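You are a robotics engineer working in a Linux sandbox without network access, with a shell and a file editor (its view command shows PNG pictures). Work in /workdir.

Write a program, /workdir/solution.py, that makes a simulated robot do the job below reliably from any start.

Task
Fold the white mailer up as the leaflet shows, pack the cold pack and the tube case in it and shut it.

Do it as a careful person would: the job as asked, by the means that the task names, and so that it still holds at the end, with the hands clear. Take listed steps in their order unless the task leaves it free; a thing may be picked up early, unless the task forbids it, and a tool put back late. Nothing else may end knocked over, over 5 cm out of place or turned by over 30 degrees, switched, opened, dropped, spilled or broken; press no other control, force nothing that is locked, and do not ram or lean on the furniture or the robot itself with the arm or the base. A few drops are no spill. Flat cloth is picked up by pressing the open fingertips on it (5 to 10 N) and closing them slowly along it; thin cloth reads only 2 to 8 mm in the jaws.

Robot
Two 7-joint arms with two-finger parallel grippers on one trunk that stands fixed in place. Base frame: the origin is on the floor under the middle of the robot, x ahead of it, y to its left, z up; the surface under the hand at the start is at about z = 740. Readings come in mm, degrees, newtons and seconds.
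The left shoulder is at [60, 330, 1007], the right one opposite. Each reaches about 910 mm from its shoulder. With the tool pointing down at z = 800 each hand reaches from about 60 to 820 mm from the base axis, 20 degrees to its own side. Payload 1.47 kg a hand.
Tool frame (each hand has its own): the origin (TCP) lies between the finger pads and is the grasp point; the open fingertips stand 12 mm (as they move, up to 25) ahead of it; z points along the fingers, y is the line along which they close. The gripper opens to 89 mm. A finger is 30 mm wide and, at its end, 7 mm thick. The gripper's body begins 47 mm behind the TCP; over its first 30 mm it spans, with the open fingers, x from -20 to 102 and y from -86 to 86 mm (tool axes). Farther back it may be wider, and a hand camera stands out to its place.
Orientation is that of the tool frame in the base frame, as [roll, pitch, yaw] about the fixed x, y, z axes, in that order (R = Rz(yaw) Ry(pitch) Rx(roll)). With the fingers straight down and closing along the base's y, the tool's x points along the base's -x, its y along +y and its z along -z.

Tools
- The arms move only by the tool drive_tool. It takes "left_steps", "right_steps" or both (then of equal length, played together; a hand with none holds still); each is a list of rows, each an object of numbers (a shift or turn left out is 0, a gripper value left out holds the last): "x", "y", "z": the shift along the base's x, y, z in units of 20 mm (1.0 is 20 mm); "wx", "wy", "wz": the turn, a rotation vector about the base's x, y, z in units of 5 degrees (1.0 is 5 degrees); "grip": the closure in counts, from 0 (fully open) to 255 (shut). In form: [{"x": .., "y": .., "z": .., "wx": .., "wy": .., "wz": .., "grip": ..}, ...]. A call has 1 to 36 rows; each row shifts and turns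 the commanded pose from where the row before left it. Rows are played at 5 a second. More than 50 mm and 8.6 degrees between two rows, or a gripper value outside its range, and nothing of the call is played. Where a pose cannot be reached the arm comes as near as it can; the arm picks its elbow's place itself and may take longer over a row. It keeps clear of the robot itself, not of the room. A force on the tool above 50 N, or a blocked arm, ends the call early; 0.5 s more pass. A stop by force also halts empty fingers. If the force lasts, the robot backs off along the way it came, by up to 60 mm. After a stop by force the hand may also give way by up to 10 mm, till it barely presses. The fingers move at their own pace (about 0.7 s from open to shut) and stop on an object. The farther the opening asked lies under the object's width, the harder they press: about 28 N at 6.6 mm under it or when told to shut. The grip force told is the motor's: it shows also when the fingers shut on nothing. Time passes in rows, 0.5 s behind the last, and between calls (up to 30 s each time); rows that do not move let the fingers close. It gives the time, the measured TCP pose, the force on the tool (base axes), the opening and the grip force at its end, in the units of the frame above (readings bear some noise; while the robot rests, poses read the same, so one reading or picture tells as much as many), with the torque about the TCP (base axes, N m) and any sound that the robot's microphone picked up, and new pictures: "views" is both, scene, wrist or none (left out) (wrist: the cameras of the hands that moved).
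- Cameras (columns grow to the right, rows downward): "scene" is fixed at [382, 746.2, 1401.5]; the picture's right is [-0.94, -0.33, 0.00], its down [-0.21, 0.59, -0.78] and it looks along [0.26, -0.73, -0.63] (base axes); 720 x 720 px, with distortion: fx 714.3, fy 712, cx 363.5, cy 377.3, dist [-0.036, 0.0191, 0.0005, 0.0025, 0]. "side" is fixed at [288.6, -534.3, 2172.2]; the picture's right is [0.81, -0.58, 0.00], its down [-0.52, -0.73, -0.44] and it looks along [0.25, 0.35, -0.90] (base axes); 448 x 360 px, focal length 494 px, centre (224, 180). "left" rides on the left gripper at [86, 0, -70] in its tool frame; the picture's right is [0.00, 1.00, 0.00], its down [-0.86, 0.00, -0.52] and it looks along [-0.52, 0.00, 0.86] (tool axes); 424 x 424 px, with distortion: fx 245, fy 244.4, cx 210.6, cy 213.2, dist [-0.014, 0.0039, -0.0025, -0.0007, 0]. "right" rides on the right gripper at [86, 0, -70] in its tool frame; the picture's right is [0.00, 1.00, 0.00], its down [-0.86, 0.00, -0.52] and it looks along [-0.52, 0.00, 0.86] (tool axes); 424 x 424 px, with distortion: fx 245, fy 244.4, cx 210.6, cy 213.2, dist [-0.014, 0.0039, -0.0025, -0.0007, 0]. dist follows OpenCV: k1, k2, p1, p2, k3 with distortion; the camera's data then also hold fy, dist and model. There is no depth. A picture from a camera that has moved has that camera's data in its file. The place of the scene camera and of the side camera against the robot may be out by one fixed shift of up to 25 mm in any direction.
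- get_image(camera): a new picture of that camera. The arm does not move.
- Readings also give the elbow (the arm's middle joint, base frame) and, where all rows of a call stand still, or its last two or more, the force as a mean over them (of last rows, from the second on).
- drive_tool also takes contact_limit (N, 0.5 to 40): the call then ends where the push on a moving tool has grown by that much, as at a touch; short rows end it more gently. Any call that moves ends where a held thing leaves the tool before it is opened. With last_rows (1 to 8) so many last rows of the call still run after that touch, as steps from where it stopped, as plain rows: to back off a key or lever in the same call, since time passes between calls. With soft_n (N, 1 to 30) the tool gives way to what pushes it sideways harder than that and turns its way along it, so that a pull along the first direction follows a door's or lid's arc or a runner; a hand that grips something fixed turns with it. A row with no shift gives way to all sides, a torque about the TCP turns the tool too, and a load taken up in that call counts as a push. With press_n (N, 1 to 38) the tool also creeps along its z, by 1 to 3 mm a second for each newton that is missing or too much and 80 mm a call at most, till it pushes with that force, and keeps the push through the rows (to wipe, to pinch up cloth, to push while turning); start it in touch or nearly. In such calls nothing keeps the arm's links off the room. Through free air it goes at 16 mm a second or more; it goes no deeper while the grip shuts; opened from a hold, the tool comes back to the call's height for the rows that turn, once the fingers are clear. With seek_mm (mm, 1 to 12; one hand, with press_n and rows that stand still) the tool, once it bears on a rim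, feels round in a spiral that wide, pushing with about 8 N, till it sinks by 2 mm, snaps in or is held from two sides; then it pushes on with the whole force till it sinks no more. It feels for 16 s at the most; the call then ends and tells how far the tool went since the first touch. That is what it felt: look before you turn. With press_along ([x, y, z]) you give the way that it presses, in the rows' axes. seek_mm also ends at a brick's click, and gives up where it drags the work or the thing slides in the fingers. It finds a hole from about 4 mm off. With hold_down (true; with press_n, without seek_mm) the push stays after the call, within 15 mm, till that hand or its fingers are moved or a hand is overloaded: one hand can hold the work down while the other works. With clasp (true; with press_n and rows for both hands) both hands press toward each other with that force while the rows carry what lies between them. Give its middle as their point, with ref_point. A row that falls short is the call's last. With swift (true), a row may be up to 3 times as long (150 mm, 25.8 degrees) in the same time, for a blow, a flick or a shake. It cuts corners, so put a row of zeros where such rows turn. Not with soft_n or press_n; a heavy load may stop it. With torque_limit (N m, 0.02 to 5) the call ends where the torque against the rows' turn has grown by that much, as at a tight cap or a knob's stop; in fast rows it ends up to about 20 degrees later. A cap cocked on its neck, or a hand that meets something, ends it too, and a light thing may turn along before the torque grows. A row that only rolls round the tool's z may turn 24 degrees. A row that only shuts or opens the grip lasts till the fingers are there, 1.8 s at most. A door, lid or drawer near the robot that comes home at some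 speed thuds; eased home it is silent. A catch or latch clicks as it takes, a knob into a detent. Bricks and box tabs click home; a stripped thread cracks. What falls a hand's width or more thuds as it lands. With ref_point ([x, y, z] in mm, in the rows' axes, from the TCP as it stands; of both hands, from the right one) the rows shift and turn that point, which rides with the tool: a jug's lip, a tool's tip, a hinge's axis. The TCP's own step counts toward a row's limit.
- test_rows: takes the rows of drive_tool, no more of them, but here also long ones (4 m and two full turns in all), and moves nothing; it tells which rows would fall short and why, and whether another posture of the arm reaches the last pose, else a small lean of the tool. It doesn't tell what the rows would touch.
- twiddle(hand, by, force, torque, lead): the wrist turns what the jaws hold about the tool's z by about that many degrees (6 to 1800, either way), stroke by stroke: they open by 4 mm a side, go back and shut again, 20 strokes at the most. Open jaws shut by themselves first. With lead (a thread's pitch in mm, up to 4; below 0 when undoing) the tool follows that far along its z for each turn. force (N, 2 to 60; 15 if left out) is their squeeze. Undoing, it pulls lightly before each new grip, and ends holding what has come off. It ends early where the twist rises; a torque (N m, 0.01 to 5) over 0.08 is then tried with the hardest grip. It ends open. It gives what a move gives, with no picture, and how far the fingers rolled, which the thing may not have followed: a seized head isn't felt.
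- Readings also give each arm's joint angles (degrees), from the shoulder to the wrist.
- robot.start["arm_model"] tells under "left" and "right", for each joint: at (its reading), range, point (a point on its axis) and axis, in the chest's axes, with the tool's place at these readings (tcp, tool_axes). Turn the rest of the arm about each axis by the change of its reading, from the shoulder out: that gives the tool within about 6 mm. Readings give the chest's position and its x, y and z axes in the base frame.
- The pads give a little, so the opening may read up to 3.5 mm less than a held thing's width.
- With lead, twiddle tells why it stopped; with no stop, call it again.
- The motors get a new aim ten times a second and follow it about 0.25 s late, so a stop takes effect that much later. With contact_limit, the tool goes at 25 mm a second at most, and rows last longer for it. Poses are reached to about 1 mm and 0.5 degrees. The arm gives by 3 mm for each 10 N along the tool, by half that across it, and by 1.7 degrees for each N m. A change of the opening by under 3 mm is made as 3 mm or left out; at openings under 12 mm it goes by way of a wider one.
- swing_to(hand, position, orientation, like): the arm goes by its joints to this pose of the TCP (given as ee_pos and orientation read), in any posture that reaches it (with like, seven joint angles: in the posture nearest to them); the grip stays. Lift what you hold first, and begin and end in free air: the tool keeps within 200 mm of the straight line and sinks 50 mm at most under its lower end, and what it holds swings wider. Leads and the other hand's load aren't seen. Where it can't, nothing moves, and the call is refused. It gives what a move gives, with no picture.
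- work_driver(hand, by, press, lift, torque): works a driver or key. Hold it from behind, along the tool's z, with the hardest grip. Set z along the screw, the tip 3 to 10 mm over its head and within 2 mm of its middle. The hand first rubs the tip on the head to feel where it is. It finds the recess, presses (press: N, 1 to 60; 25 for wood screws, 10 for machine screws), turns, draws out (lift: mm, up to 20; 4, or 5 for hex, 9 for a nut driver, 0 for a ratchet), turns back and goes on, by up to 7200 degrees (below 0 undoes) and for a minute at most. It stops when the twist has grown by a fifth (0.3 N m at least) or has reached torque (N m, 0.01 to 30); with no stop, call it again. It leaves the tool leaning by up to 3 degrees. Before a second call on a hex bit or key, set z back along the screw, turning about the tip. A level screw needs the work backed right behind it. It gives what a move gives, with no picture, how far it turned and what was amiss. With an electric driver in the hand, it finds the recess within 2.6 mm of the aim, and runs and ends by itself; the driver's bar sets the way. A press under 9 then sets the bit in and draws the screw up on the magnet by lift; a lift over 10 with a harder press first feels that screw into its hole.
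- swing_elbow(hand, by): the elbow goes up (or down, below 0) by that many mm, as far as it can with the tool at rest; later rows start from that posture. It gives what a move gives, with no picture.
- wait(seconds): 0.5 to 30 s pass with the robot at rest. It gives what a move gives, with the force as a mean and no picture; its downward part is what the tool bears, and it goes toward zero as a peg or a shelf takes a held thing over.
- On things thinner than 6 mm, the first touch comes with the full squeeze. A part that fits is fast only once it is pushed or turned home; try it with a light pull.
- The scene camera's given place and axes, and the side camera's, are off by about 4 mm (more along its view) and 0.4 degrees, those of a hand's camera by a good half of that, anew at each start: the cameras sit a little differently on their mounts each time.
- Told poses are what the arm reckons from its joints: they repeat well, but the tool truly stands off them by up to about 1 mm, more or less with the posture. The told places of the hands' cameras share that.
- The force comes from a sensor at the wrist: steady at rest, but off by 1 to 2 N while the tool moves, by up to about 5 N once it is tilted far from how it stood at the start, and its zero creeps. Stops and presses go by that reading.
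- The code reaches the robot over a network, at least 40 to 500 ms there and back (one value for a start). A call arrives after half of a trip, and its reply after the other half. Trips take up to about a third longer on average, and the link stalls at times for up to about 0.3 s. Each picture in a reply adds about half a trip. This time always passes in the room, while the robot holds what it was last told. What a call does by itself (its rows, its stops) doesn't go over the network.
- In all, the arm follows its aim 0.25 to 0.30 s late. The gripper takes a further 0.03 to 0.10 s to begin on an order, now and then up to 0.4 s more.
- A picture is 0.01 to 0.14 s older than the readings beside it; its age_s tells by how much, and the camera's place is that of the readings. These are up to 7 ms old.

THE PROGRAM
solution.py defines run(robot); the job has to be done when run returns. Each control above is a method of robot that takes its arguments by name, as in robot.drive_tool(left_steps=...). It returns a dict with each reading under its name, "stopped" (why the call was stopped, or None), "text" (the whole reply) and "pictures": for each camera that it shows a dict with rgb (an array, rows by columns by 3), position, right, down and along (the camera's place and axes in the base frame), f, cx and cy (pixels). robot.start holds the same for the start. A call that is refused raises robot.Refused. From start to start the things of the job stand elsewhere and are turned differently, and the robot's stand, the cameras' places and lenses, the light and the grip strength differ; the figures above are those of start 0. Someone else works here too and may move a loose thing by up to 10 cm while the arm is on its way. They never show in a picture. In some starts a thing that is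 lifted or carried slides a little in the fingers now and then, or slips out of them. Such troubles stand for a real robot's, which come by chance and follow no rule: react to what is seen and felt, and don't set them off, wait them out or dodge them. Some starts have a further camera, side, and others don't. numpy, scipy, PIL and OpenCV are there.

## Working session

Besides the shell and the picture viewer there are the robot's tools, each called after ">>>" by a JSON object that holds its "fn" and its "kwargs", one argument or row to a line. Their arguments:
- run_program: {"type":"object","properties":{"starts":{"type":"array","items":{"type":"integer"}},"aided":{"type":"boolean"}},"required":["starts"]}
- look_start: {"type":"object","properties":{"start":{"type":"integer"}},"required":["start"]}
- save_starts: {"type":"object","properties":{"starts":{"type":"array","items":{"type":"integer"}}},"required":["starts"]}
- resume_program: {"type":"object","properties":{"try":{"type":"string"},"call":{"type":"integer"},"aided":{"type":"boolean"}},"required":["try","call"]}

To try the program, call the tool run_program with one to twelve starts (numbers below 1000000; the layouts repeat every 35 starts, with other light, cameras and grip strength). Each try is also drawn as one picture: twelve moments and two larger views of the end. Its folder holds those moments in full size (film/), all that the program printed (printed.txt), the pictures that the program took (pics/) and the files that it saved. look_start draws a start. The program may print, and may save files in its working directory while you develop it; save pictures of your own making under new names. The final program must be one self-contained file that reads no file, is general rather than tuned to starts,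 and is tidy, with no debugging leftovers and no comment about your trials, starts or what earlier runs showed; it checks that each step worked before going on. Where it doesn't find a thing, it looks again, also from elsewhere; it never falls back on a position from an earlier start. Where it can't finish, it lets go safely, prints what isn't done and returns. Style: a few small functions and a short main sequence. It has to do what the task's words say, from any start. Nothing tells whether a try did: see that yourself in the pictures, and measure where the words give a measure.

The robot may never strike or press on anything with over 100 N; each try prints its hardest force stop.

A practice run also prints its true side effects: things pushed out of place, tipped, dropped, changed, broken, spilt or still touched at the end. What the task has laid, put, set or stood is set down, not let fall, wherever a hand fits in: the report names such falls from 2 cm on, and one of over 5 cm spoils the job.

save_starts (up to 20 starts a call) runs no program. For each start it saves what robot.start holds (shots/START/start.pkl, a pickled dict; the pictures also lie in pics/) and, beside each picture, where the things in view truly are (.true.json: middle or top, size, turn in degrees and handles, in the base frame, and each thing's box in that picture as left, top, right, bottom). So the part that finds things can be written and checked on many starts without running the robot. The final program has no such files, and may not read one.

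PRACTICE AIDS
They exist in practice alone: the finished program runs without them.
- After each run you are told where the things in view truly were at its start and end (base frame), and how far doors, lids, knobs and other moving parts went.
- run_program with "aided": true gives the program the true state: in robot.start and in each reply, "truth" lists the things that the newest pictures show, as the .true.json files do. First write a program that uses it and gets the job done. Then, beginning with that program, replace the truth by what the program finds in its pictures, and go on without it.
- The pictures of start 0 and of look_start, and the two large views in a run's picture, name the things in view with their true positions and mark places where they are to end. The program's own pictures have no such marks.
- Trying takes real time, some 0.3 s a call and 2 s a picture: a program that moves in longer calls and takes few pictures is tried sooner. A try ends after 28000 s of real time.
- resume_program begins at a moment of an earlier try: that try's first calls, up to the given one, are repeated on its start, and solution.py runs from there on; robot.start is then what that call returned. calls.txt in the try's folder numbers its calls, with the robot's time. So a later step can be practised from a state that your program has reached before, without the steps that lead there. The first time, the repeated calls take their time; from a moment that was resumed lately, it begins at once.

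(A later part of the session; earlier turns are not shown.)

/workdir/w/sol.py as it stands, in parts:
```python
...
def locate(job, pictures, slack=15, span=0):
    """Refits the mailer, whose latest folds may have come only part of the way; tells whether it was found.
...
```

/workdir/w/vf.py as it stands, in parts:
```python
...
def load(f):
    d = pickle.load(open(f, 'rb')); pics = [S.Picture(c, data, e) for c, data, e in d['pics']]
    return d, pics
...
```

```bash
cd /workdir; sed -n 830,1220p w/sol.py
```

```text
        job.expect(f'{side} back ear', -9, 4)
    overfold(job, pusher, 1, 223, [(10,), (45, 223, lane), (100, 223, lane), (105, 72, lane), (156, 72, lane)],
             [(95, 72, lane), (95, 223, lane), (70, 223, lane)])
    lift_off(holder, 90, 60)
    look(job)
    require_angle(job, 'back wall', 74, 100)


def over_lid(job, hand, R):
    """Takes the hand from its side of the table over the raised lid."""
    high = Pose(job.box(0, -25, 280), R, 0)
    hand.go(hand.aim.moved(Z * (high.tip[2] - hand.aim.tip[2])), hand.within_reach(high))


def raise_front_wall(job):
    s = job.lid_side
    pusher, holder, lane = job.hands[-s], job.hands[s], -30 * s
    over_lid(job, holder, tool(s, 3))
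    pin_floor(job, holder, 15 * s, 8, 3)
    job.expect('front wall', 83, 6)
    overfold(job, pusher, -1, 63, [(35,), (80, 63, lane), (144, 70, lane)], [(72, 63, lane)])
    lift_off(holder, 100)
    over_lid(job, holder, holder.aim.R)
    holder.go(viewpoint(job, holder).moved(Z * 80))
    look(job)
    require_angle(job, 'front wall', 72, 100)


# ---------------------------------------------------------------- holding the box by its front wall

def on_front_wall(box, side, v=-54, z=30, gap=0):
    return Pose(box(35 * side, v, z), box.tool(side, camera=90), gap)


def aside(box, side):
    return Pose(box(230 * side, -30, 150), box.tool(side, 40), 0)


def grip_front_wall(job, hand):
    box, s = job.box, hand.side
    v = -54 - 40 * cos(job.angles['front wall'])
    hand.go(on_front_wall(box, s, v, 80, 30), step=30)
    require(not hand.go(on_front_wall(box, s, v, 30, 30), step=10, contact_limit=10), 'the fingers meet the mailer')
    hand.go(on_front_wall(box, s), rows=7)
    require(hand.grips(CARD), 'the front wall is not in the jaws')
    job.holder = hand
    job.expect('front wall', 90, 1)


def release_front_wall(job):
    hand, box = job.holder, job.box
    if hand:
        hand.set_gap(22)
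        hand.shift(Z * 55, step=20)
        hand.resync()
        hand.go(Pose(box(170 * hand.side, -75, 130), hand.aim.R))
        forget_hold(job)


def forget_hold(job):
    if job.holder and not job.rolled:
        job.expect('front wall', 85, 5)
    job.holder = None


def hold_with(job, side):
    """Has that hand hold the box down by its front wall; returns the other one."""
    hand = job.hands[side]
    if job.holder is not hand or not hand.grips(CARD):
        release_front_wall(job)
        look(job)
        if not on_bench(job):
            turn_to_bench(job)
            return hold_with(job, side)
        hand.go(Pose(job.box(170 * side, -75, 130), job.box.tool(side, camera=90)))
        grip_front_wall(job, hand)
        hand.bear_down(10)
        require(look(job, slack=4) < 15, 'the mailer has been moved')
    return job.hands[-side]


def on_bench(job):
    bench = bench_place(job)
    return np.linalg.norm(job.box.origin - bench.origin) < 35 and abs(wrap(job.box.yaw - bench.yaw)) < 12


def turn_to_bench(job):
    """Carries the box by its front wall, just clear of the table."""
    s, bench = 1 if cos(job.box.yaw) > 0 else -1, bench_place(job)
    hand, other = job.hands[s], job.hands[-s]
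    other.go(aside(bench, -s).moved(vec(0, -120 * s, 50)))
    over_lid(job, hand, job.box.tool(s, camera=90))
    grip_front_wall(job, hand)
    way = job.box.toward(bench, int(abs(wrap(bench.yaw - job.box.yaw)) / 5) + 2)
    job.box = way[len(way) // 2]
    hand.go(*[on_front_wall(frame, s, z=36) for frame in way], on_front_wall(bench, s), step=20, carrying=True)
    hand.bear_down(10)
    job.box = bench
    look(job, slack=8)
    require(on_bench(job), 'the mailer has not come along')


# ---------------------------------------------------------------- ears, side walls and lid

def tip_path(box, side, lean, *points):
    return [Pose(box(side * u, v, z), box.tool(side, lean), 0) for u, v, z in points]


def fold_ears(job, side):
    """Sweeps both ears of one end in and far past square, so that they spring back to square."""
    hand = hold_with(job, -side)
    box = job.box
    front = (124, -82), (122, -65), (116, -46), (95, -30), (74, -8), (56, -22), (54, -25)
    back = (124, 95), (122, 70), (116, 50), (95, 32), (74, 10), (56, 24), (54, 30)
    ears = [f'{hand.name} front ear', f'{hand.name} back ear']
    hand.go(aside(box, side))
    for ear, end, keys, rest in zip(ears, (-1, 1), (front, back), (83, 93)):
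        poses = tip_path(box, side, 55, *[(u, v, 16) for u, v in keys])
        job.expect(ear, rest, 5)
        hand.go(*tip_path(box, side, 55, (165, keys[0][1], 35)), poses[0])
        hand.go(*poses[1:], step=10)
        job.wait(1)
        hand.go(*tip_path(box, side, 55, (60, 5 * end, 25), (130, 0, 110), (170, 0, 100)), step=20)
    hand.go(aside(box, side))
    look(job, back=0, slack=4)
    for ear in ears:
        require_raised(job, ear)


def straighten_back_wall(job, hand):
    """The wall top only passes over the back ear while the back wall is nearly upright."""
    box, s = job.box, hand.side
    hand.go(aside(box, s), *tip_path(box, s, 55, (165, 125, 110), (150, 125, 60), (70, 115, 30)))
    hand.go(*tip_path(box, s, 55, (70, 68, 30)), step=8)
    job.wait(10)
    hand.go(*tip_path(box, s, 55, (70, 110, 30), (150, 120, 60), (200, 60, 110)), step=15)
    job.expect('back wall', 86, 5)
    look(job, slack=4)
    require_angle(job, 'back wall', 82, 96)


def over_side_wall(box, side, u, z, rise, gap):
    """The pose with the inner jaw's tip at u, z and the body rising outward at that angle."""
    across = box.along(-side * sin(rise), 0, cos(rise))
    return fingertips(box(side * u, -5, z) - across * gap / 2, box.tool(side, 90 - rise), gap)


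def seat_tabs(hand, box):
    """Pinches the double wall low down and draws it toward the floor till both tabs have clicked."""
    pinch = (62, 22, 90, 34), (72, 20, 90, 24), (79, 21, 90, 17), (85, 24, 90, 10)
    seated = hand.link.clicks + 2
    for _ in range(3):
        hand.go(*[over_side_wall(box, hand.side, *key) for key in pinch], step=6, rows=3)
        hand.set_gap(0)
        for _ in range(6):
            if hand.link.clicks < seated:
                hand.shift(-4 * Z, rows=3)
        hand.set_gap(35)
        if hand.link.clicks >= seated:
            return True
    return False


def under_side_wall(box, side):
    """The way to the place beside a side wall from which a finger goes in under it."""
    pose = behind_panel(box, (side * 93.2, 0), (side, 0), 18, 129, -25).moved(box.along(45 * side, 0))
    return pose.moved(Z * 90), pose


def raise_side_wall(job, side):
    """Lifts the box to get a finger under one end and bends that wall up so far that it stays off the table."""
    hand = hold_with(job, -side)
    box, holder = job.box, job.holder
    poses = sweep(box, (side * 93.2, 0), (side, 0), (18, 129, -25), (56, 129, -25))
    hand.go(*under_side_wall(box, side))
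    holder.shift(Z * 55, step=15, carrying=True)
    hand.go(poses[0], step=15)
    require(holder.grips(CARD), 'the mailer has slipped out')
    holder.shift(-Z * 55, step=15, carrying=True)
    holder.bear_down(10)
    job.expect(f'{hand.name} outer wall', 19, 6)
    job.expect(f'{hand.name} wall top', 2, 2)
    job.expect(f'{hand.name} inner wall', 2, 2)
    hand.go(*poses, *poses[::-1], *under_side_wall(box, side)[::-1], step=20)
    look(job, slack=4)
    require_angle(job, f'{hand.name} outer wall', 11, 40)


def roll_side_wall(job, side):
    """Sweeps the outer wall upright and rolls the inner wall over the ears till its tabs are in their slots."""
    hand = hold_with(job, -side)
    if not job.rolled:
        straighten_back_wall(job, hand)
    box = job.box
    for part, angle in (('outer wall', 90), ('wall top', 80), ('inner wall', 99), ('front ear', 90), ('back ear', 90)):
        job.expect(f'{hand.name} {part}', angle, 0.5)
    hand.go(*under_side_wall(box, side))
    hand.go(*sweep(box, (side * 93.2, 0), (side, 0), (18, 129, -25), (60, 129, -20), (90, 125, -5)), step=20)
    over = (73, 91, 60, 20), (56, 81, 68, 48), (53, 68, 72, 48), (53, 50, 78, 45), (54, 34, 85, 43)
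    hand.go(*[over_side_wall(box, side, *key) for key in over], step=6, rows=3)
    seated = seat_tabs(hand, box)
    hand.shift(Z * 100)
    hand.go(aside(box, side))
    require(seated, f'the {hand.name} tabs have not clicked')
    job.rolled.add(side)
    job.expect('back wall', 89, 1)
    look(job, slack=4)


def fold_flap(job, side):
    """Grips the tuck flap from the side and turns it so far that it keeps enough spring to hold the lid shut."""
    def grip(angle, u, gap):
        flap = box.along(0, -sin(angle), cos(angle))
        return fingertips(box(side * u, 57, 169) + 36 * flap, pointing(box.along(-side, 0), flap), gap)

    hand = hold_with(job, -side)
    box = job.box
    hand.go(aside(box, side).moved(Z * 50), grip(0, 165, 45), grip(0, 60, 45), step=30)
    hand.go(grip(0, 60, 0), rows=6)
    require(hand.grips(CARD), 'the flap is not in the jaws')
    job.expect('flap', 55, 8)
    hand.go(*[grip(angle, 60, 0) for angle in np.linspace(0, 120, 16)])
    hand.go(*[grip(angle, 60, 0) for angle in np.linspace(120, 70, 8)])
    hand.go(grip(70, 60, 25), rows=3)
    hand.go(grip(70, 180, 25), aside(box, side))
    look(job, back=90, slack=4)
    require_angle(job, 'flap', 40, 80)


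def fold_wing(job, side, lean_lid=False):
    """Sweeps a lid wing flat onto the lid, so that it springs back to square.

    With lean_lid the push goes on and leaves the lid leaning back, out of the way of the packing hand.
    """
    def leaning(angle):
        return 34, 39 + 58 * sin(angle) - 6 * cos(angle), 75 + 58 * cos(angle) + 6 * sin(angle)

    hand = hold_with(job, -side)
    box = job.box
    keys = (118, 70), (112, 48), (90, 28), (66, 10), (44, 24), (34, 42)
    job.expect(f'{hand.name} wing', 94, 6)
    hand.go(aside(box, side), *tip_path(box, side, 80, (175, 30, 135), (165, 105, 122), (122, 100, 122)))
    hand.go(*tip_path(box, side, 80, *[(u, v, 122) for u, v in keys]), step=10)
    if lean_lid:
        job.expect('lid', -30, 8)
        hand.go(*tip_path(box, side, 80, *map(leaning, (12, 24, 36, 48, 58, 68, 74, 74, 74, 56, 38, 20))))
    hand.go(*tip_path(box, side, 80, (40, 0, 126), (160, -10, 135)), step=20)
    hand.go(aside(box, side))
    look(job, back=90, slack=4)
    require_angle(job, f'{hand.name} wing', 80, 110)
    if lean_lid:
        require_angle(job, 'lid', -45, -15)


# ---------------------------------------------------------------- packing and shutting

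def look_inside(job, hand, name, level):
    """Where the item lies in the box, or None."""
    look(job)
    hand.go(hand.within_reach(Pose(job.box(0, -70, 210), job.box.tool(hand.side, camera=90), FULL_GAP)))
    item = find_item([hand.picture()], name, job.edge, level)
    hand.go(viewpoint(job, hand))
    return item if item and (np.abs(job.box.local(item.origin)[:2]) < (80, 50)).all() else None


def put_in(job, hand, name, level):
    """Carries the item low over the table to the front wall, over that, and down on what lies there up to level."""
    def way(*points):
        return [holding_at(box(u * hand.side, v, 0), z, name, held, R) for u, v, z in points]

    pick(job, hand, name, spot_item(job, name, job.pictures))
    box, R, held = job.box, job.box.tool(hand.side, camera=90), in_hand(hand, name)
    hand.go(*way((210, -108, 16), (90, -108, 16)), step=25, carrying=True)
    look(job, [job.hands[-hand.side]])
    box, R, held = job.box, job.box.tool(hand.side, camera=90), in_hand(hand, name)
    hand.go(*way((50, -108, 16), (40, -98, 80), (0, -40, 80), (0, -4, 80), (0, -3, 45)), step=25, carrying=True)
    if hand.go(*way((0, -3, level)), step=4, contact_limit=3, carrying=True):
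        hand.shift(Z * 2)
    hand.set_gap(ITEMS[name][1] + 4)
    hand.go(Pose(box(0, -4, 85), R), Pose(box(0, -50, 95), R), Pose(box(170 * hand.side, -65, 130), R), step=20)


def pack(job, name, side, level):
    hand = job.hands[side]
    release_front_wall(job)
    item = look_inside(job, hand, name, level)
    if not item:
        put_in(job, hand, name, level)
        item = look_inside(job, hand, name, level)
    require(item, f'the {name} is not in the box')
    u, v, _ = job.box.local(block(item.origin, item.R, ITEMS[name])).T
    require(np.abs(u).max() < 80 and v.min() > -48, f'the {name} lies where the lid has to go')


def on_lid(angle, along, off=0):
    """v and z of a point on a panel that starts at the origin and leans forward from upright by angle."""
    return along * vec(-sin(angle), cos(angle)) + off * vec(cos(angle), sin(angle))


def astride(box, side, lid, flap, along, tilt=0, spare=0):
    """Open jaws over the flap's crease: one holds the lid at its angle, the other the flap at its own."""
    front = on_lid(lid, 104.7) + on_lid(lid + flap, along, CARD / 2)
    gap = (CARD / 2 - front @ on_lid(lid, 0, 1)) / cos(lid - tilt) + spare
    v, z = vec(54, 64.3) + front + on_lid(tilt, 0, gap / 2)
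    return fingertips(box(10 * side, v, z), box.tool(side, ahead=tilt, camera=90), gap)


def pressing_lid(box, side, lid, along, gap):
    v, z = vec(54 - gap / 2, 64.3) + on_lid(lid, along, CARD / 2)
    return fingertips(box(10 * side, v, z), box.tool(side, camera=90), gap)


def shut_lid(job):
    """One hand holds the box by a side wall; the other keeps the flap bent in and brings the lid down."""
    holder, hand = job.hands[1], job.hands[-1]
    look(job, back=90)
    box, rest = job.box, job.angles['lid']
    R = box.tool(1, 12, camera=90)
    rim = fingertips(box(88.5, 0, 67) + 15 * R[:, 0], R, 40)
    holder.go(rim.moved(box.along(60, -25, 40)), rim.moved(box.along(0, -10, 14)), rim.moved(Z * 7), step=25)
    holder.go(rim, step=4)
    holder.bear_down(16)
    job.expect('lid', 90, 6)
    job.expect('flap', 90, 2)
    above = astride(box, -1, rest, 35, 48, rest, 14)
    hand.go(hand.aim.moved(Z * 80), above.moved(Z * 50), above)
    keys = [(rest, 58, 44, rest, 12), (rest, 80, 42, rest, 10), (rest, 100, 41, rest + 4, 8),
            (rest, 112, 40, 0.6 * rest, 3), (rest / 2, 112, 40, rest / 3), (0, 112, 40), (15, 112, 39),
            (30, 112, 38), (45, 113, 32)]
    hand.go(*[astride(box, -1, *key) for key in keys], step=5, rows=3)
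    keys = [(50, 56, 44), (56, 55, 44), (62, 55, 44), (66, 55, 44),
            (73, 56, 52), (78, 66, 52), (83, 78, 52), (87, 88, 52), (90, 92, 52), (93, 92, 52)]
    hand.go(*[pressing_lid(box, -1, *key) for key in keys], step=5, rows=3)
    hand.shift(Z * 60, step=15)
    lift_off(holder, 60)
    look(job)
    require_angle(job, 'lid', 82, 98)


# ---------------------------------------------------------------- main sequence

def let_go(job):
    """Sets down what is held, opens the hands and draws them back from whatever they touch."""
    forget_hold(job)
    job.wait(0.5)
    for hand in job.hands.values():
        with contextlib.suppress(Trouble):
            if any(hand.grips(width) for _, width, _ in ITEMS.values()):
                hand.shift(Z * (TABLE - hand.aim.tip[2]), step=5, contact_limit=6)
            hand.set_gap(min(hand.read('grip_width') + 10, FULL_GAP))
            hand.shift(-hand.aim.R[:, 2] * 70, step=15)
            hand.resync()
            hand.shift(Z * max(0, TABLE + 260 - hand.aim.tip[2]))


def attempt(job, step, *args):
    """Does a step; after trouble it lets go, finds the mailer again and starts the step over."""
    for again in range(4):
        try:
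            if again:
                find_mailer(job)
            return step(job, *args)
        except Trouble as trouble:
            print(f'{step.__name__}: {trouble}')
            let_go(job)
    raise Trouble(step.__name__.replace('_', ' '))


def steps(job):
    s, pictures = job.lid_side, job.pictures
    return [
        (set_aside, 'cold pack', 1, pictures), (set_aside, 'tube case', -1, pictures),
        (raise_back_wall,), (raise_front_wall,), (turn_to_bench,),
        (fold_ears, -s), (fold_ears, s),
        (raise_side_wall, s), (roll_side_wall, s), (raise_side_wall, -s), (roll_side_wall, -s),
        (fold_flap, -s), (fold_wing, -s), (fold_wing, s, True),
        (pack, 'cold pack', 1, CARD), (pack, 'tube case', -1, CARD + ITEMS['cold pack'][2]),
        (shut_lid,),
    ]


def run(robot):
    job = Job(robot)
    try:
        attempt(job, survey)
        for step in steps(job):
            attempt(job, *step)
        print('The mailer is folded, packed and shut.')
    except Trouble as trouble:
        print(f'Not done, from this step on: {trouble}')
```

```bash
cd /workdir; cat w/dev.py; cat w/build.sh w/lg.sh w/tr.sh w/cl.sh w/ed.py w/vf.py
```

```text
# ================================================================ DEV HARNESS
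import pickle, sys, traceback, builtins
np.set_printoptions(precision=1, suppress=True, linewidth=200)
LOG = []
def log(*a):
    LOG.append(' '.join(map(str, a)))
    with open('log.txt', 'a') as f: f.write(LOG[-1] + '\n')
class Count:
    def __init__(s, r, n=0): s._r = r; s.n = n; s.start = r.start; s.Refused = r.Refused; s.T = {}; s.t = r.start['time_s']
    def __getattr__(s, k):
        def f(**a):
            s.n += 1; r = getattr(s._r, k)(**a); s.t = r.get('time_s', s.t)
            if getattr(s, '__dict__').get('stale') and k == 'get_image': s.T = {}; s.stale = False
            for t in r.get('truth') or []: s.T[t['name'].replace('white mailer ', '')] = t
            if k != 'get_image' and 'left_ft_force' in r:
                log('   #%d %s t%.0f' % (s.n, k[:5], s.t), *[f"{h[0]} {np.array(r[h+'_ee_pos']).round().astype(int)} F{np.array(r[h+'_ft_force'])} w{r[h+'_grip_width']} g{r[h+'_grasp_force']:.0f} J{np.round(r[h+'_joint angles']).astype(int)}" for h in ('left', 'right') if h + '_steps' in a or a.get('hand') == h or k == 'wait'], r['stopped'] or '', *re.findall(r'heard:.*', r['text']))
            return r
        return f
AB = lambda n: ''.join(w[0] for w in n.split()).upper() if n not in ('lid', 'flap', 'tuck flap') else n[-4:].upper()
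def truth_name(n):
    n = n.replace('left', 'R_').replace('right', 'left').replace('R_', 'right').replace('wing', 'lid wing')
    return 'tuck flap' if n == 'flap' else n
_fit, _fit_mailer, _locate = fit, fit_mailer, locate
def fit(*a, **k):
    fit.last = r = _fit(*a, **k); return r
HYP = []
def fit_mailer(*a):
    r = _fit_mailer(*a); HYP.append((r[0],) + fit.last); return r
def locate(job, pictures, slack=15, span=0):
    before = dict(box=(job.box.x, job.box.y, job.box.yaw), folds=dict(job.folds), slack=slack, call=job.link.robot.n, edge=job.edge)
    HYP.clear(); good = _locate(job, pictures, slack, span); T = job.link.robot.T; m = T.get('white mailer')
    _, v, d, n = next((h for h in HYP if good and h[1][0] == job.box.x), HYP[0])
    err = np.round([v[0] - m['centre'][0], v[1] - m['centre'][1], wrap(v[2] - m['yaw'])], 1) if m else ''
    ang = ' '.join(f"{AB(k)}={a:.0f}" + (f"/{T[truth_name(k)]['now']:.0f}" if truth_name(k) in T else '') for k, a in zip(job.folds, v[3:]) if abs(a) > 3 and job.folds[k][1] > 0.6 and 'ear' not in k or abs(T.get(truth_name(k), {}).get('now', a) - a) > 5)
    S = slabs(Frame(*v[:3]), dict(zip(job.folds, v[3:])))
    log('  fit #%d' % job.link.robot.n, 'ok' if good else 'BAD', v[:3], 'moved', v[:3] - before['box'], 'err', err, 'sd', d[:3], 'n %d/%d' % (n, sum(np.isfinite(p.sample(p.ground, p.silhouette(S)[3], np.nan)).sum() for p in pictures)), [int(h[0]) for h in HYP] if len(HYP) > 1 else '', 'sh %.3f' % bare_share(pictures, S), ang)
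    before.update(truth=dict(T), pics=[p.raw for p in pictures]); job.link.robot.stale = True
    pickle.dump(before, open('fit%03d_%d.pkl' % (job.link.robot.n, slack), 'wb'))
    return good
_pinit = Picture.__init__
def _init(s, camera, data, error): _pinit(s, camera, data, error); Picture.last = s.raw = camera, data, error.copy()
Picture.__init__ = _init
_find_item = find_item
def find_item(pictures, name, edge, level=0):
    r = _find_item(pictures, name, edge, level); t = JOB.link.robot.T.get(name)
    if len(pictures) == 1: pickle.dump(dict(pics=[p.raw for p in pictures], name=name, edge=edge, level=level, truth=t), open('item%03d.pkl' % JOB.link.robot.n, 'wb'))
    log('  item', name, r and vec(r.x, r.y, r.yaw), t and (t['centre'], t['yaw'], t['tilt'])); return r
_in_hand = in_hand
def in_hand(hand, name):
    r = _in_hand(hand, name); t = JOB.link.robot.T.get(name)
    pickle.dump(dict(pics=[Picture.last], name=name, aim=tuple(hand.aim), truth=t), open('hand%03d.pkl' % JOB.link.robot.n, 'wb'))
    log('  in hand', fit.last[0], 'est', hand.aim.tip + hand.aim.R @ r[0], t and (t['centre'], t['yaw'], t['tilt'])); return r
_lay = lay_blank
def lay_blank(job):
    _lay(job); log('STATE', 2, state(job))
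_let_go = let_go
def let_go(job):
    log('TROUBLE', repr(sys.exc_info()[1])[:200]); _let_go(job)
def peek(job, tag=''):
    job.link.robot.T = {}; job.link.robot.get_image(camera='scene'); T = job.link.robot.T; m = T.get('white mailer') or {}
    log('  peek', tag, m.get('centre'), m.get('yaw'), ' '.join(f"{AB(k)}={t['now']:.0f}" for k, t in sorted(T.items()) if abs(t.get('now') or 0) > 2))
def state(job):
    r = lambda a: np.round(np.array(a, float), 2).tolist()
    return repr(dict(box=r([job.box.x, job.box.y, job.box.yaw]), edge=r(job.edge), lid_side=job.lid_side, rolled=list(job.rolled), holder=job.holder and job.holder.side, folds={k: v for k, v in job.folds.items() if v != (0, 1)}, angles={k: round(float(v), 1) for k, v in job.angles.items() if abs(v) > 2}, err={s: r(h.camera_error) for s, h in job.hands.items()}, aim={s: [r(h.aim.tip), r(to_rotvec(h.aim.R))] for s, h in job.hands.items()}, n=job.link.robot.n, t=job.link.robot.t))
def restore(job, S):
    job.box = Frame(*S['box']); job.edge = S['edge']; job.lid_side = S['lid_side']; job.holder = S['holder'] and job.hands[S['holder']]
    job.rolled = set(S.get('rolled', [s for s, n in SIDES.items() if S['folds'].get(n + ' outer wall', [0])[0] == 90])); job.folds.update(S['folds']); job.angles.update(S['angles']); job.link.robot.n = S['n']
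    for s, h in job.hands.items():
        h.camera_error[:] = S['err'][s]; h.aim = Pose(vec(*S['aim'][s][0]), from_rotvec(S['aim'][s][1]))
def run(robot):
    global JOB
    JOB = job = Job(Count(robot))
    try:
        FIRST = 0
        if robot.start['time_s'] > 1:
            FIRST, S = min(RESUMES, key=lambda r: sum(np.linalg.norm(vec(*r[1]['aim'][s][0]) - h.aim.tip) for s, h in job.hands.items()) + abs(r[1].get('t', 0) - robot.start['time_s']) * 0.01)
            restore(job, S)
        else:
            attempt(job, survey); log('survey', vec(job.box.x, job.box.y, job.box.yaw), 'edge %.1f' % job.edge, 's', job.lid_side, [h.camera_error for h in job.hands.values()])
        for k, step in enumerate(steps(job)):
            if k < FIRST or k > LAST: continue
            log('STATE', k, state(job)); log('STEP', k, step[0].__name__, 'call', job.link.robot.n, 't', job.link.robot.t)
            if RETRY: attempt(job, *step)
            else: step[0](job, *step[1:])
        log('STATE', LAST + 1, state(job)); print('done; calls', job.link.robot.n)
    except Exception as e:
        log('FAIL', traceback.format_exc()); print('FAIL', [l for l in LOG if l.startswith('STEP')][-1:], repr(e)[:300], '|', traceback.format_exc().split('\n')[-6][:100].strip())
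        for c in ('scene', 'left', 'right'): job.link.robot.get_image(camera=c)
        log('truth', {AB(k): t.get('now') for k, t in job.link.robot.T.items()})
#!/bin/bash
# build.sh LAST RETRY [run:step ...] -> solution.py (dev build); prints the call to resume from for each run:step
cd /workdir; L=$1; T=$2; shift; shift; R=""
for a in "$@"; do r=${a%:*}; k=${a#*:}; S=$(grep -h "^STATE $k " runs/$r*/log.txt | tail -1 | cut -d' ' -f3-); R="$R($k, $S), "; echo $(basename runs/$r*) $(echo "$S" | grep -o "'n': [0-9]*"); done
cat w/sol.py w/dev.py > solution.py; echo "LAST, RETRY, RESUMES = $L, $T, [$R]" >> solution.py
[ -f w/extra.py ] && cat w/extra.py >> solution.py; python3 -m pyflakes solution.py 2>/dev/null | grep -v "redefinition\|imported but" ; python3 -c "import solution"
#!/bin/bash
# lg.sh run [width] : compact log
cd /workdir; for r in runs/$1*; do echo "== $r"; grep -v "^STATE\|^  File\|^     \|^    [a-z~]\|^truth\|^FAIL Trace" $r/log.txt | grep -v "^   #.*J\[[-0-9 ]*\] *$" | sed 's/moved \[[^]]*\] //; s/sd \[[^]]*\] //; s/J\[[^]]*\]//g; s/  */ /g' | cut -c1-${2:-200}; done
#!/bin/bash
# tr.sh run [n] : the n calls before each trouble
cd /workdir; grep -v "^STATE" runs/$1*/log.txt | grep -B${2:-3} "^TROUBLE" | sed 's/moved \[[^]]*\] //; s/sd \[[^]]*\] //; s/  */ /g; s/stopped in //; s/the force on the tool//' | cut -c1-${3:-150}
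#!/bin/bash
# cl.sh run from to [J] : calls
cd /workdir; grep "^   #" runs/$1*/log.txt | awk -v a=$2 -v b=$3 '{n=substr($1,2)+0; if(n>=a&&n<=b)print}' | if [ -z "$4" ]; then sed 's/J\[[^]]*\]//g'; else cat; fi | sed 's/  */ /g' | cut -c1-220
class Ed:
    def __init__(s, f='/workdir/w/sol.py'): s.f=f; s.s=open(f).read()
    def __call__(s,a,b,n=1):
        assert s.s.count(a)==n,(s.s.count(a),a)
        s.s=s.s.replace(a,b); open(s.f,'w').write(s.s)
    def func(s,name,new):
        import re
        m=re.search(r'^def %s\(.*?(?=^\S|\Z)'%name, s.s[:], re.S|re.M)
        start=m.start(); m2=re.compile(r'^\S',re.M).search(s.s, start+4)
        end=m2.start() if m2 else len(s.s)
        s.s=s.s[:start]+(new.strip('\n')+'\n\n\n' if new else '')+s.s[end:]; s.s=s.s.rstrip('\n')+'\n'; open(s.f,'w').write(s.s)
rep=Ed()
"""vf.py fit.pkl [size] -> w/m.png : refit and overlay"""
import sys, pickle, importlib.util, numpy as np, cv2
sys.path.insert(0, '/workdir/w')
import sol as S
def load(f):
    d = pickle.load(open(f, 'rb')); pics = [S.Picture(c, data, e) for c, data, e in d['pics']]
    return d, pics
def refit(d, pics):
    folds = d['folds']
    model = lambda v: S.slabs(S.Frame(*v[:3]), dict(zip(folds, v[3:])))
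    a, sp = zip(*folds.values()); k = d['slack']
    v, doubt, n = S.fit(model, (*d['box'], *a), (k, k, k / 2, *sp), pics)
    return v, doubt, n, model
def draw(d, pics, solids, k=1.5, mask=False):
    out = []
    for (c, data, e), p in zip(d['pics'], pics):
        im = np.array(data['rgb'])[..., ::-1].copy()
        if mask: im = np.repeat((np.nan_to_num(p.ground,nan=0.5) * 255).astype(np.uint8)[..., None], 3, 2)
        im = cv2.resize(im, None, fx=k, fy=k, interpolation=cv2.INTER_CUBIC)
        for s in solids:
            h = cv2.convexHull(np.clip((p.project(s) + .5) * k - .5, -4000, 4000).astype(np.float32))
            cv2.polylines(im, [np.round(h * 16).astype(np.int32)], True, (0, 0, 255), 1, cv2.LINE_AA, 4)
        for q in p.match(solids, 3)[4]: cv2.circle(im, tuple(np.round((q + .5) * k - .5).astype(int).tolist()), 1, (255, 0, 0), -1)
        out.append(im)
    return np.hstack(out)
if __name__ == '__main__':
    rows = []
    for f in [a for a in sys.argv[1:] if a.endswith('pkl')]:
        d, pics = load(f); v, doubt, n, model = refit(d, pics)
        print(np.round(v[:3], 1), np.round(doubt[:3], 1), n, S.bare_share(pics, model(v)), {k: round(a) for k, a in zip(d['folds'], v[3:]) if abs(a) > 3})
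        rows.append(draw(d, pics[-2:], model(v)) if len(pics) <= 2 else draw(d, pics, model(v), 0.75))
        if 'mask' in sys.argv: rows.append(draw(d, pics, model(v), mask=True))
    w = max(r.shape[1] for r in rows)
    cv2.imwrite('/workdir/w/m.png', np.vstack([np.pad(r, ((0, 0), (0, w - r.shape[1]), (0, 0))) for r in rows]))
```

```bash
cd /workdir
python3 - <<'E'
import pickle, json, numpy as np
for k in range(35):
    d=pickle.load(open(f'shots/{k}/start.pkl','rb'))
    if k==0: print(d.keys())
    ch=[v for kk,v in d.items() if 'chest' in kk and 'pos' in kk]
    import glob
    t=json.load(open(sorted(glob.glob(f'shots/{k}/pics/*scene*.true.json'))[0]))
    if k==0: print(type(t), t if not isinstance(t,(list,dict)) else (t[:2] if isinstance(t,list) else list(t.keys())))
    th=t if isinstance(t,list) else t.get('things')
    m=[x for x in th if x['name']=='white mailer']
    print(k, ch, m and (m[0]['centre'], m[0]['yaw']), d['left_elbow'], d['left_ee_pos'])
E
ls runs | tail -12
```

```text
dict_keys(['stopped', 'text', 'time_s', 'left_ee_pos', 'left_orientation', 'left_ft_force', 'left_moment', 'left_grip_width', 'left_grasp_force', 'left_joint angles', 'left_elbow', 'right_ee_pos', 'right_orientation', 'right_ft_force', 'right_moment', 'right_grip_width', 'right_grasp_force', 'right_joint angles', 'right_elbow', 'chest position', 'chest axes', 'pictures', 'arm_model'])
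<class 'dict'> ['time_s', 'things']
0 [[0.0, 0.0, 1007.1]] ([611.0, 19.0, 741.0], -121.0) [57.1, 348.9, 1303.8] [436.6, 153.7, 1048.8]
1 [[-0.2, -0.0, 1006.8]] ([579.0, 51.0, 741.0], -106.0) [6.0, 388.0, 1294.0] [401.9, 229.2, 1053.3]
2 [[-0.1, 0.0, 1006.9]] ([548.0, -116.0, 741.0], 146.0) [109.8, 297.0, 1298.0] [458.9, 58.8, 992.1]
3 [[0.0, 0.1, 1006.9]] ([531.0, 42.0, 741.0], -79.0) [49.9, 303.9, 1303.0] [340.1, 616.2, 1038.0]
4 [[0.1, -0.0, 1007.0]] ([406.0, -47.0, 741.0], -76.0) [42.9, 351.0, 1302.9] [381.2, 89.9, 1071.1]
5 [[0.0, 0.0, 1006.9]] ([650.0, 33.0, 741.0], 43.0) [38.0, 364.0, 1302.0] [424.8, 183.4, 1062.0]
6 [[-0.0, 0.1, 1006.9]] ([684.0, -31.0, 741.0], 70.0) [129.1, 389.0, 1291.1] [445.5, 673.3, 1013.9]
7 [[-0.1, -0.1, 1007.0]] ([562.0, 83.0, 741.0], -76.0) [92.0, 476.9, 1264.1] [461.9, 268.3, 977.2]
8 [[-0.1, -0.0, 1007.1]] ([583.0, -54.0, 741.0], 85.0) [44.9, 358.9, 1302.9] [429.8, 172.8, 1065.0]
9 [[-0.1, -0.1, 1007.0]] ([547.0, 40.0, 741.0], -167.0) [62.0, 439.0, 1284.1] [456.1, 276.0, 1052.6]
10 [[0.1, -0.1, 1007.0]] ([595.0, -65.0, 741.0], -15.0) [28.8, 373.0, 1300.0] [417.6, 198.2, 1040.7]
11 [[-0.1, 0.0, 1007.1]] ([609.0, -3.0, 741.0], 128.0) [94.1, 408.9, 1292.0] [466.9, 210.7, 987.7]
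12 [[0.1, 0.1, 1006.8]] ([679.0, 142.0, 741.0], 47.0) [21.1, 455.0, 1273.9] [390.4, 249.8, 1081.6]
13 [[0.1, 0.1, 1006.9]] ([672.0, 162.0, 741.0], 73.0) [-0.8, 348.9, 1298.1] [295.2, 654.4, 1082.2]
14 [[0.1, -0.0, 1007.0]] ([544.0, 140.0, 741.0], -49.0) [56.0, 239.9, 1291.0] [454.8, 381.6, 991.1]
15 [[-0.1, 0.0, 1007.2]] ([551.0, 55.0, 741.0], -73.0) [69.9, 456.1, 1277.0] [441.5, 245.1, 1013.1]
16 [[0.0, 0.2, 1007.2]] ([596.0, 60.0, 741.0], -57.0) [75.0, 456.9, 1276.0] [466.8, 290.2, 1004.0]
17 [[-0.1, -0.2, 1007.0]] ([589.0, 20.0, 741.0], -102.0) [50.1, 302.9, 1302.8] [339.5, 616.6, 1045.4]
18 [[-0.2, 0.1, 1007.0]] ([506.0, -104.0, 741.0], -45.0) [87.0, 312.9, 1303.1] [451.7, 100.7, 994.3]
19 [[0.1, -0.0, 1007.0]] ([504.0, 97.0, 741.0], -50.0) [1.9, 381.1, 1295.0] [420.0, 300.9, 1009.0]
20 [[-0.2, -0.2, 1007.0]] ([555.0, -69.0, 741.0], -6.0) [66.0, 340.1, 1304.1] [439.7, 144.5, 998.5]
21 [[-0.1, 0.2, 1007.0]] ([659.0, -95.0, 741.0], 123.0) [72.9, 345.9, 1303.8] [443.1, 133.4, 1047.0]
22 [[0.1, -0.0, 1007.1]] ([523.0, 208.0, 741.0], 130.0) [71.0, 256.1, 1295.0] [445.8, 461.1, 1055.8]
23 [[0.0, 0.1, 1006.8]] ([529.0, -8.0, 741.0], 134.0) [206.9, 453.9, 1233.8] [570.2, 230.5, 974.8]
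24 [[-0.1, 0.2, 1007.1]] ([636.0, 158.0, 741.0], 29.0) [16.0, 327.0, 1300.9] [263.2, 675.3, 1059.1]
25 [[0.1, -0.0, 1006.9]] ([489.0, -24.0, 741.0], -71.0) [54.9, 350.0, 1304.0] [435.9, 156.4, 1040.3]
26 [[0.0, 0.1, 1007.0]] ([477.0, 80.0, 741.0], -105.0) [168.9, 521.0, 1208.1] [552.0, 333.2, 974.7]
27 [[0.1, -0.1, 1006.9]] ([475.0, 49.0, 741.0], 173.0) [38.9, 364.9, 1302.0] [424.9, 183.6, 1036.4]
28 [[0.1, -0.0, 1007.0]] ([430.0, -35.0, 741.0], -122.0) [38.0, 365.0, 1302.2] [424.4, 184.8, 1028.0]
29 [[-0.0, -0.1, 1007.0]] ([575.0, 196.0, 741.0], 66.0) [7.9, 204.0, 1272.2] [412.7, 338.5, 1042.6]
30 [[-0.1, 0.1, 1007.0]] ([569.0, 94.0, 741.0], -95.0) [26.1, 325.1, 1303.0] [303.9, 647.6, 1076.2]
31 [[0.0, 0.1, 1007.0]] ([491.0, -47.0, 741.0], -65.0) [77.0, 328.9, 1304.0] [447.9, 115.5, 1048.3]
32 [[-0.1, 0.2, 1007.0]] ([637.0, -25.0, 741.0], 145.0) [124.1, 315.1, 1296.9] [527.0, 201.5, 976.8]
33 [[0.1, 0.1, 1007.3]] ([512.0, 25.0, 741.0], -114.0) [2.0, 390.1, 1292.8] [399.2, 233.4, 1056.6]
34 [[0.0, 0.0, 1007.1]] ([598.0, 111.0, 741.0], 145.0) [63.9, 465.0, 1272.0] [470.3, 334.2, 1022.0]
060_start4
060_start6
061_start22
061_start4
061_start6
062_start4
063_start4
064_start13
064_start22
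064_start24
064_start6
064_start9
```

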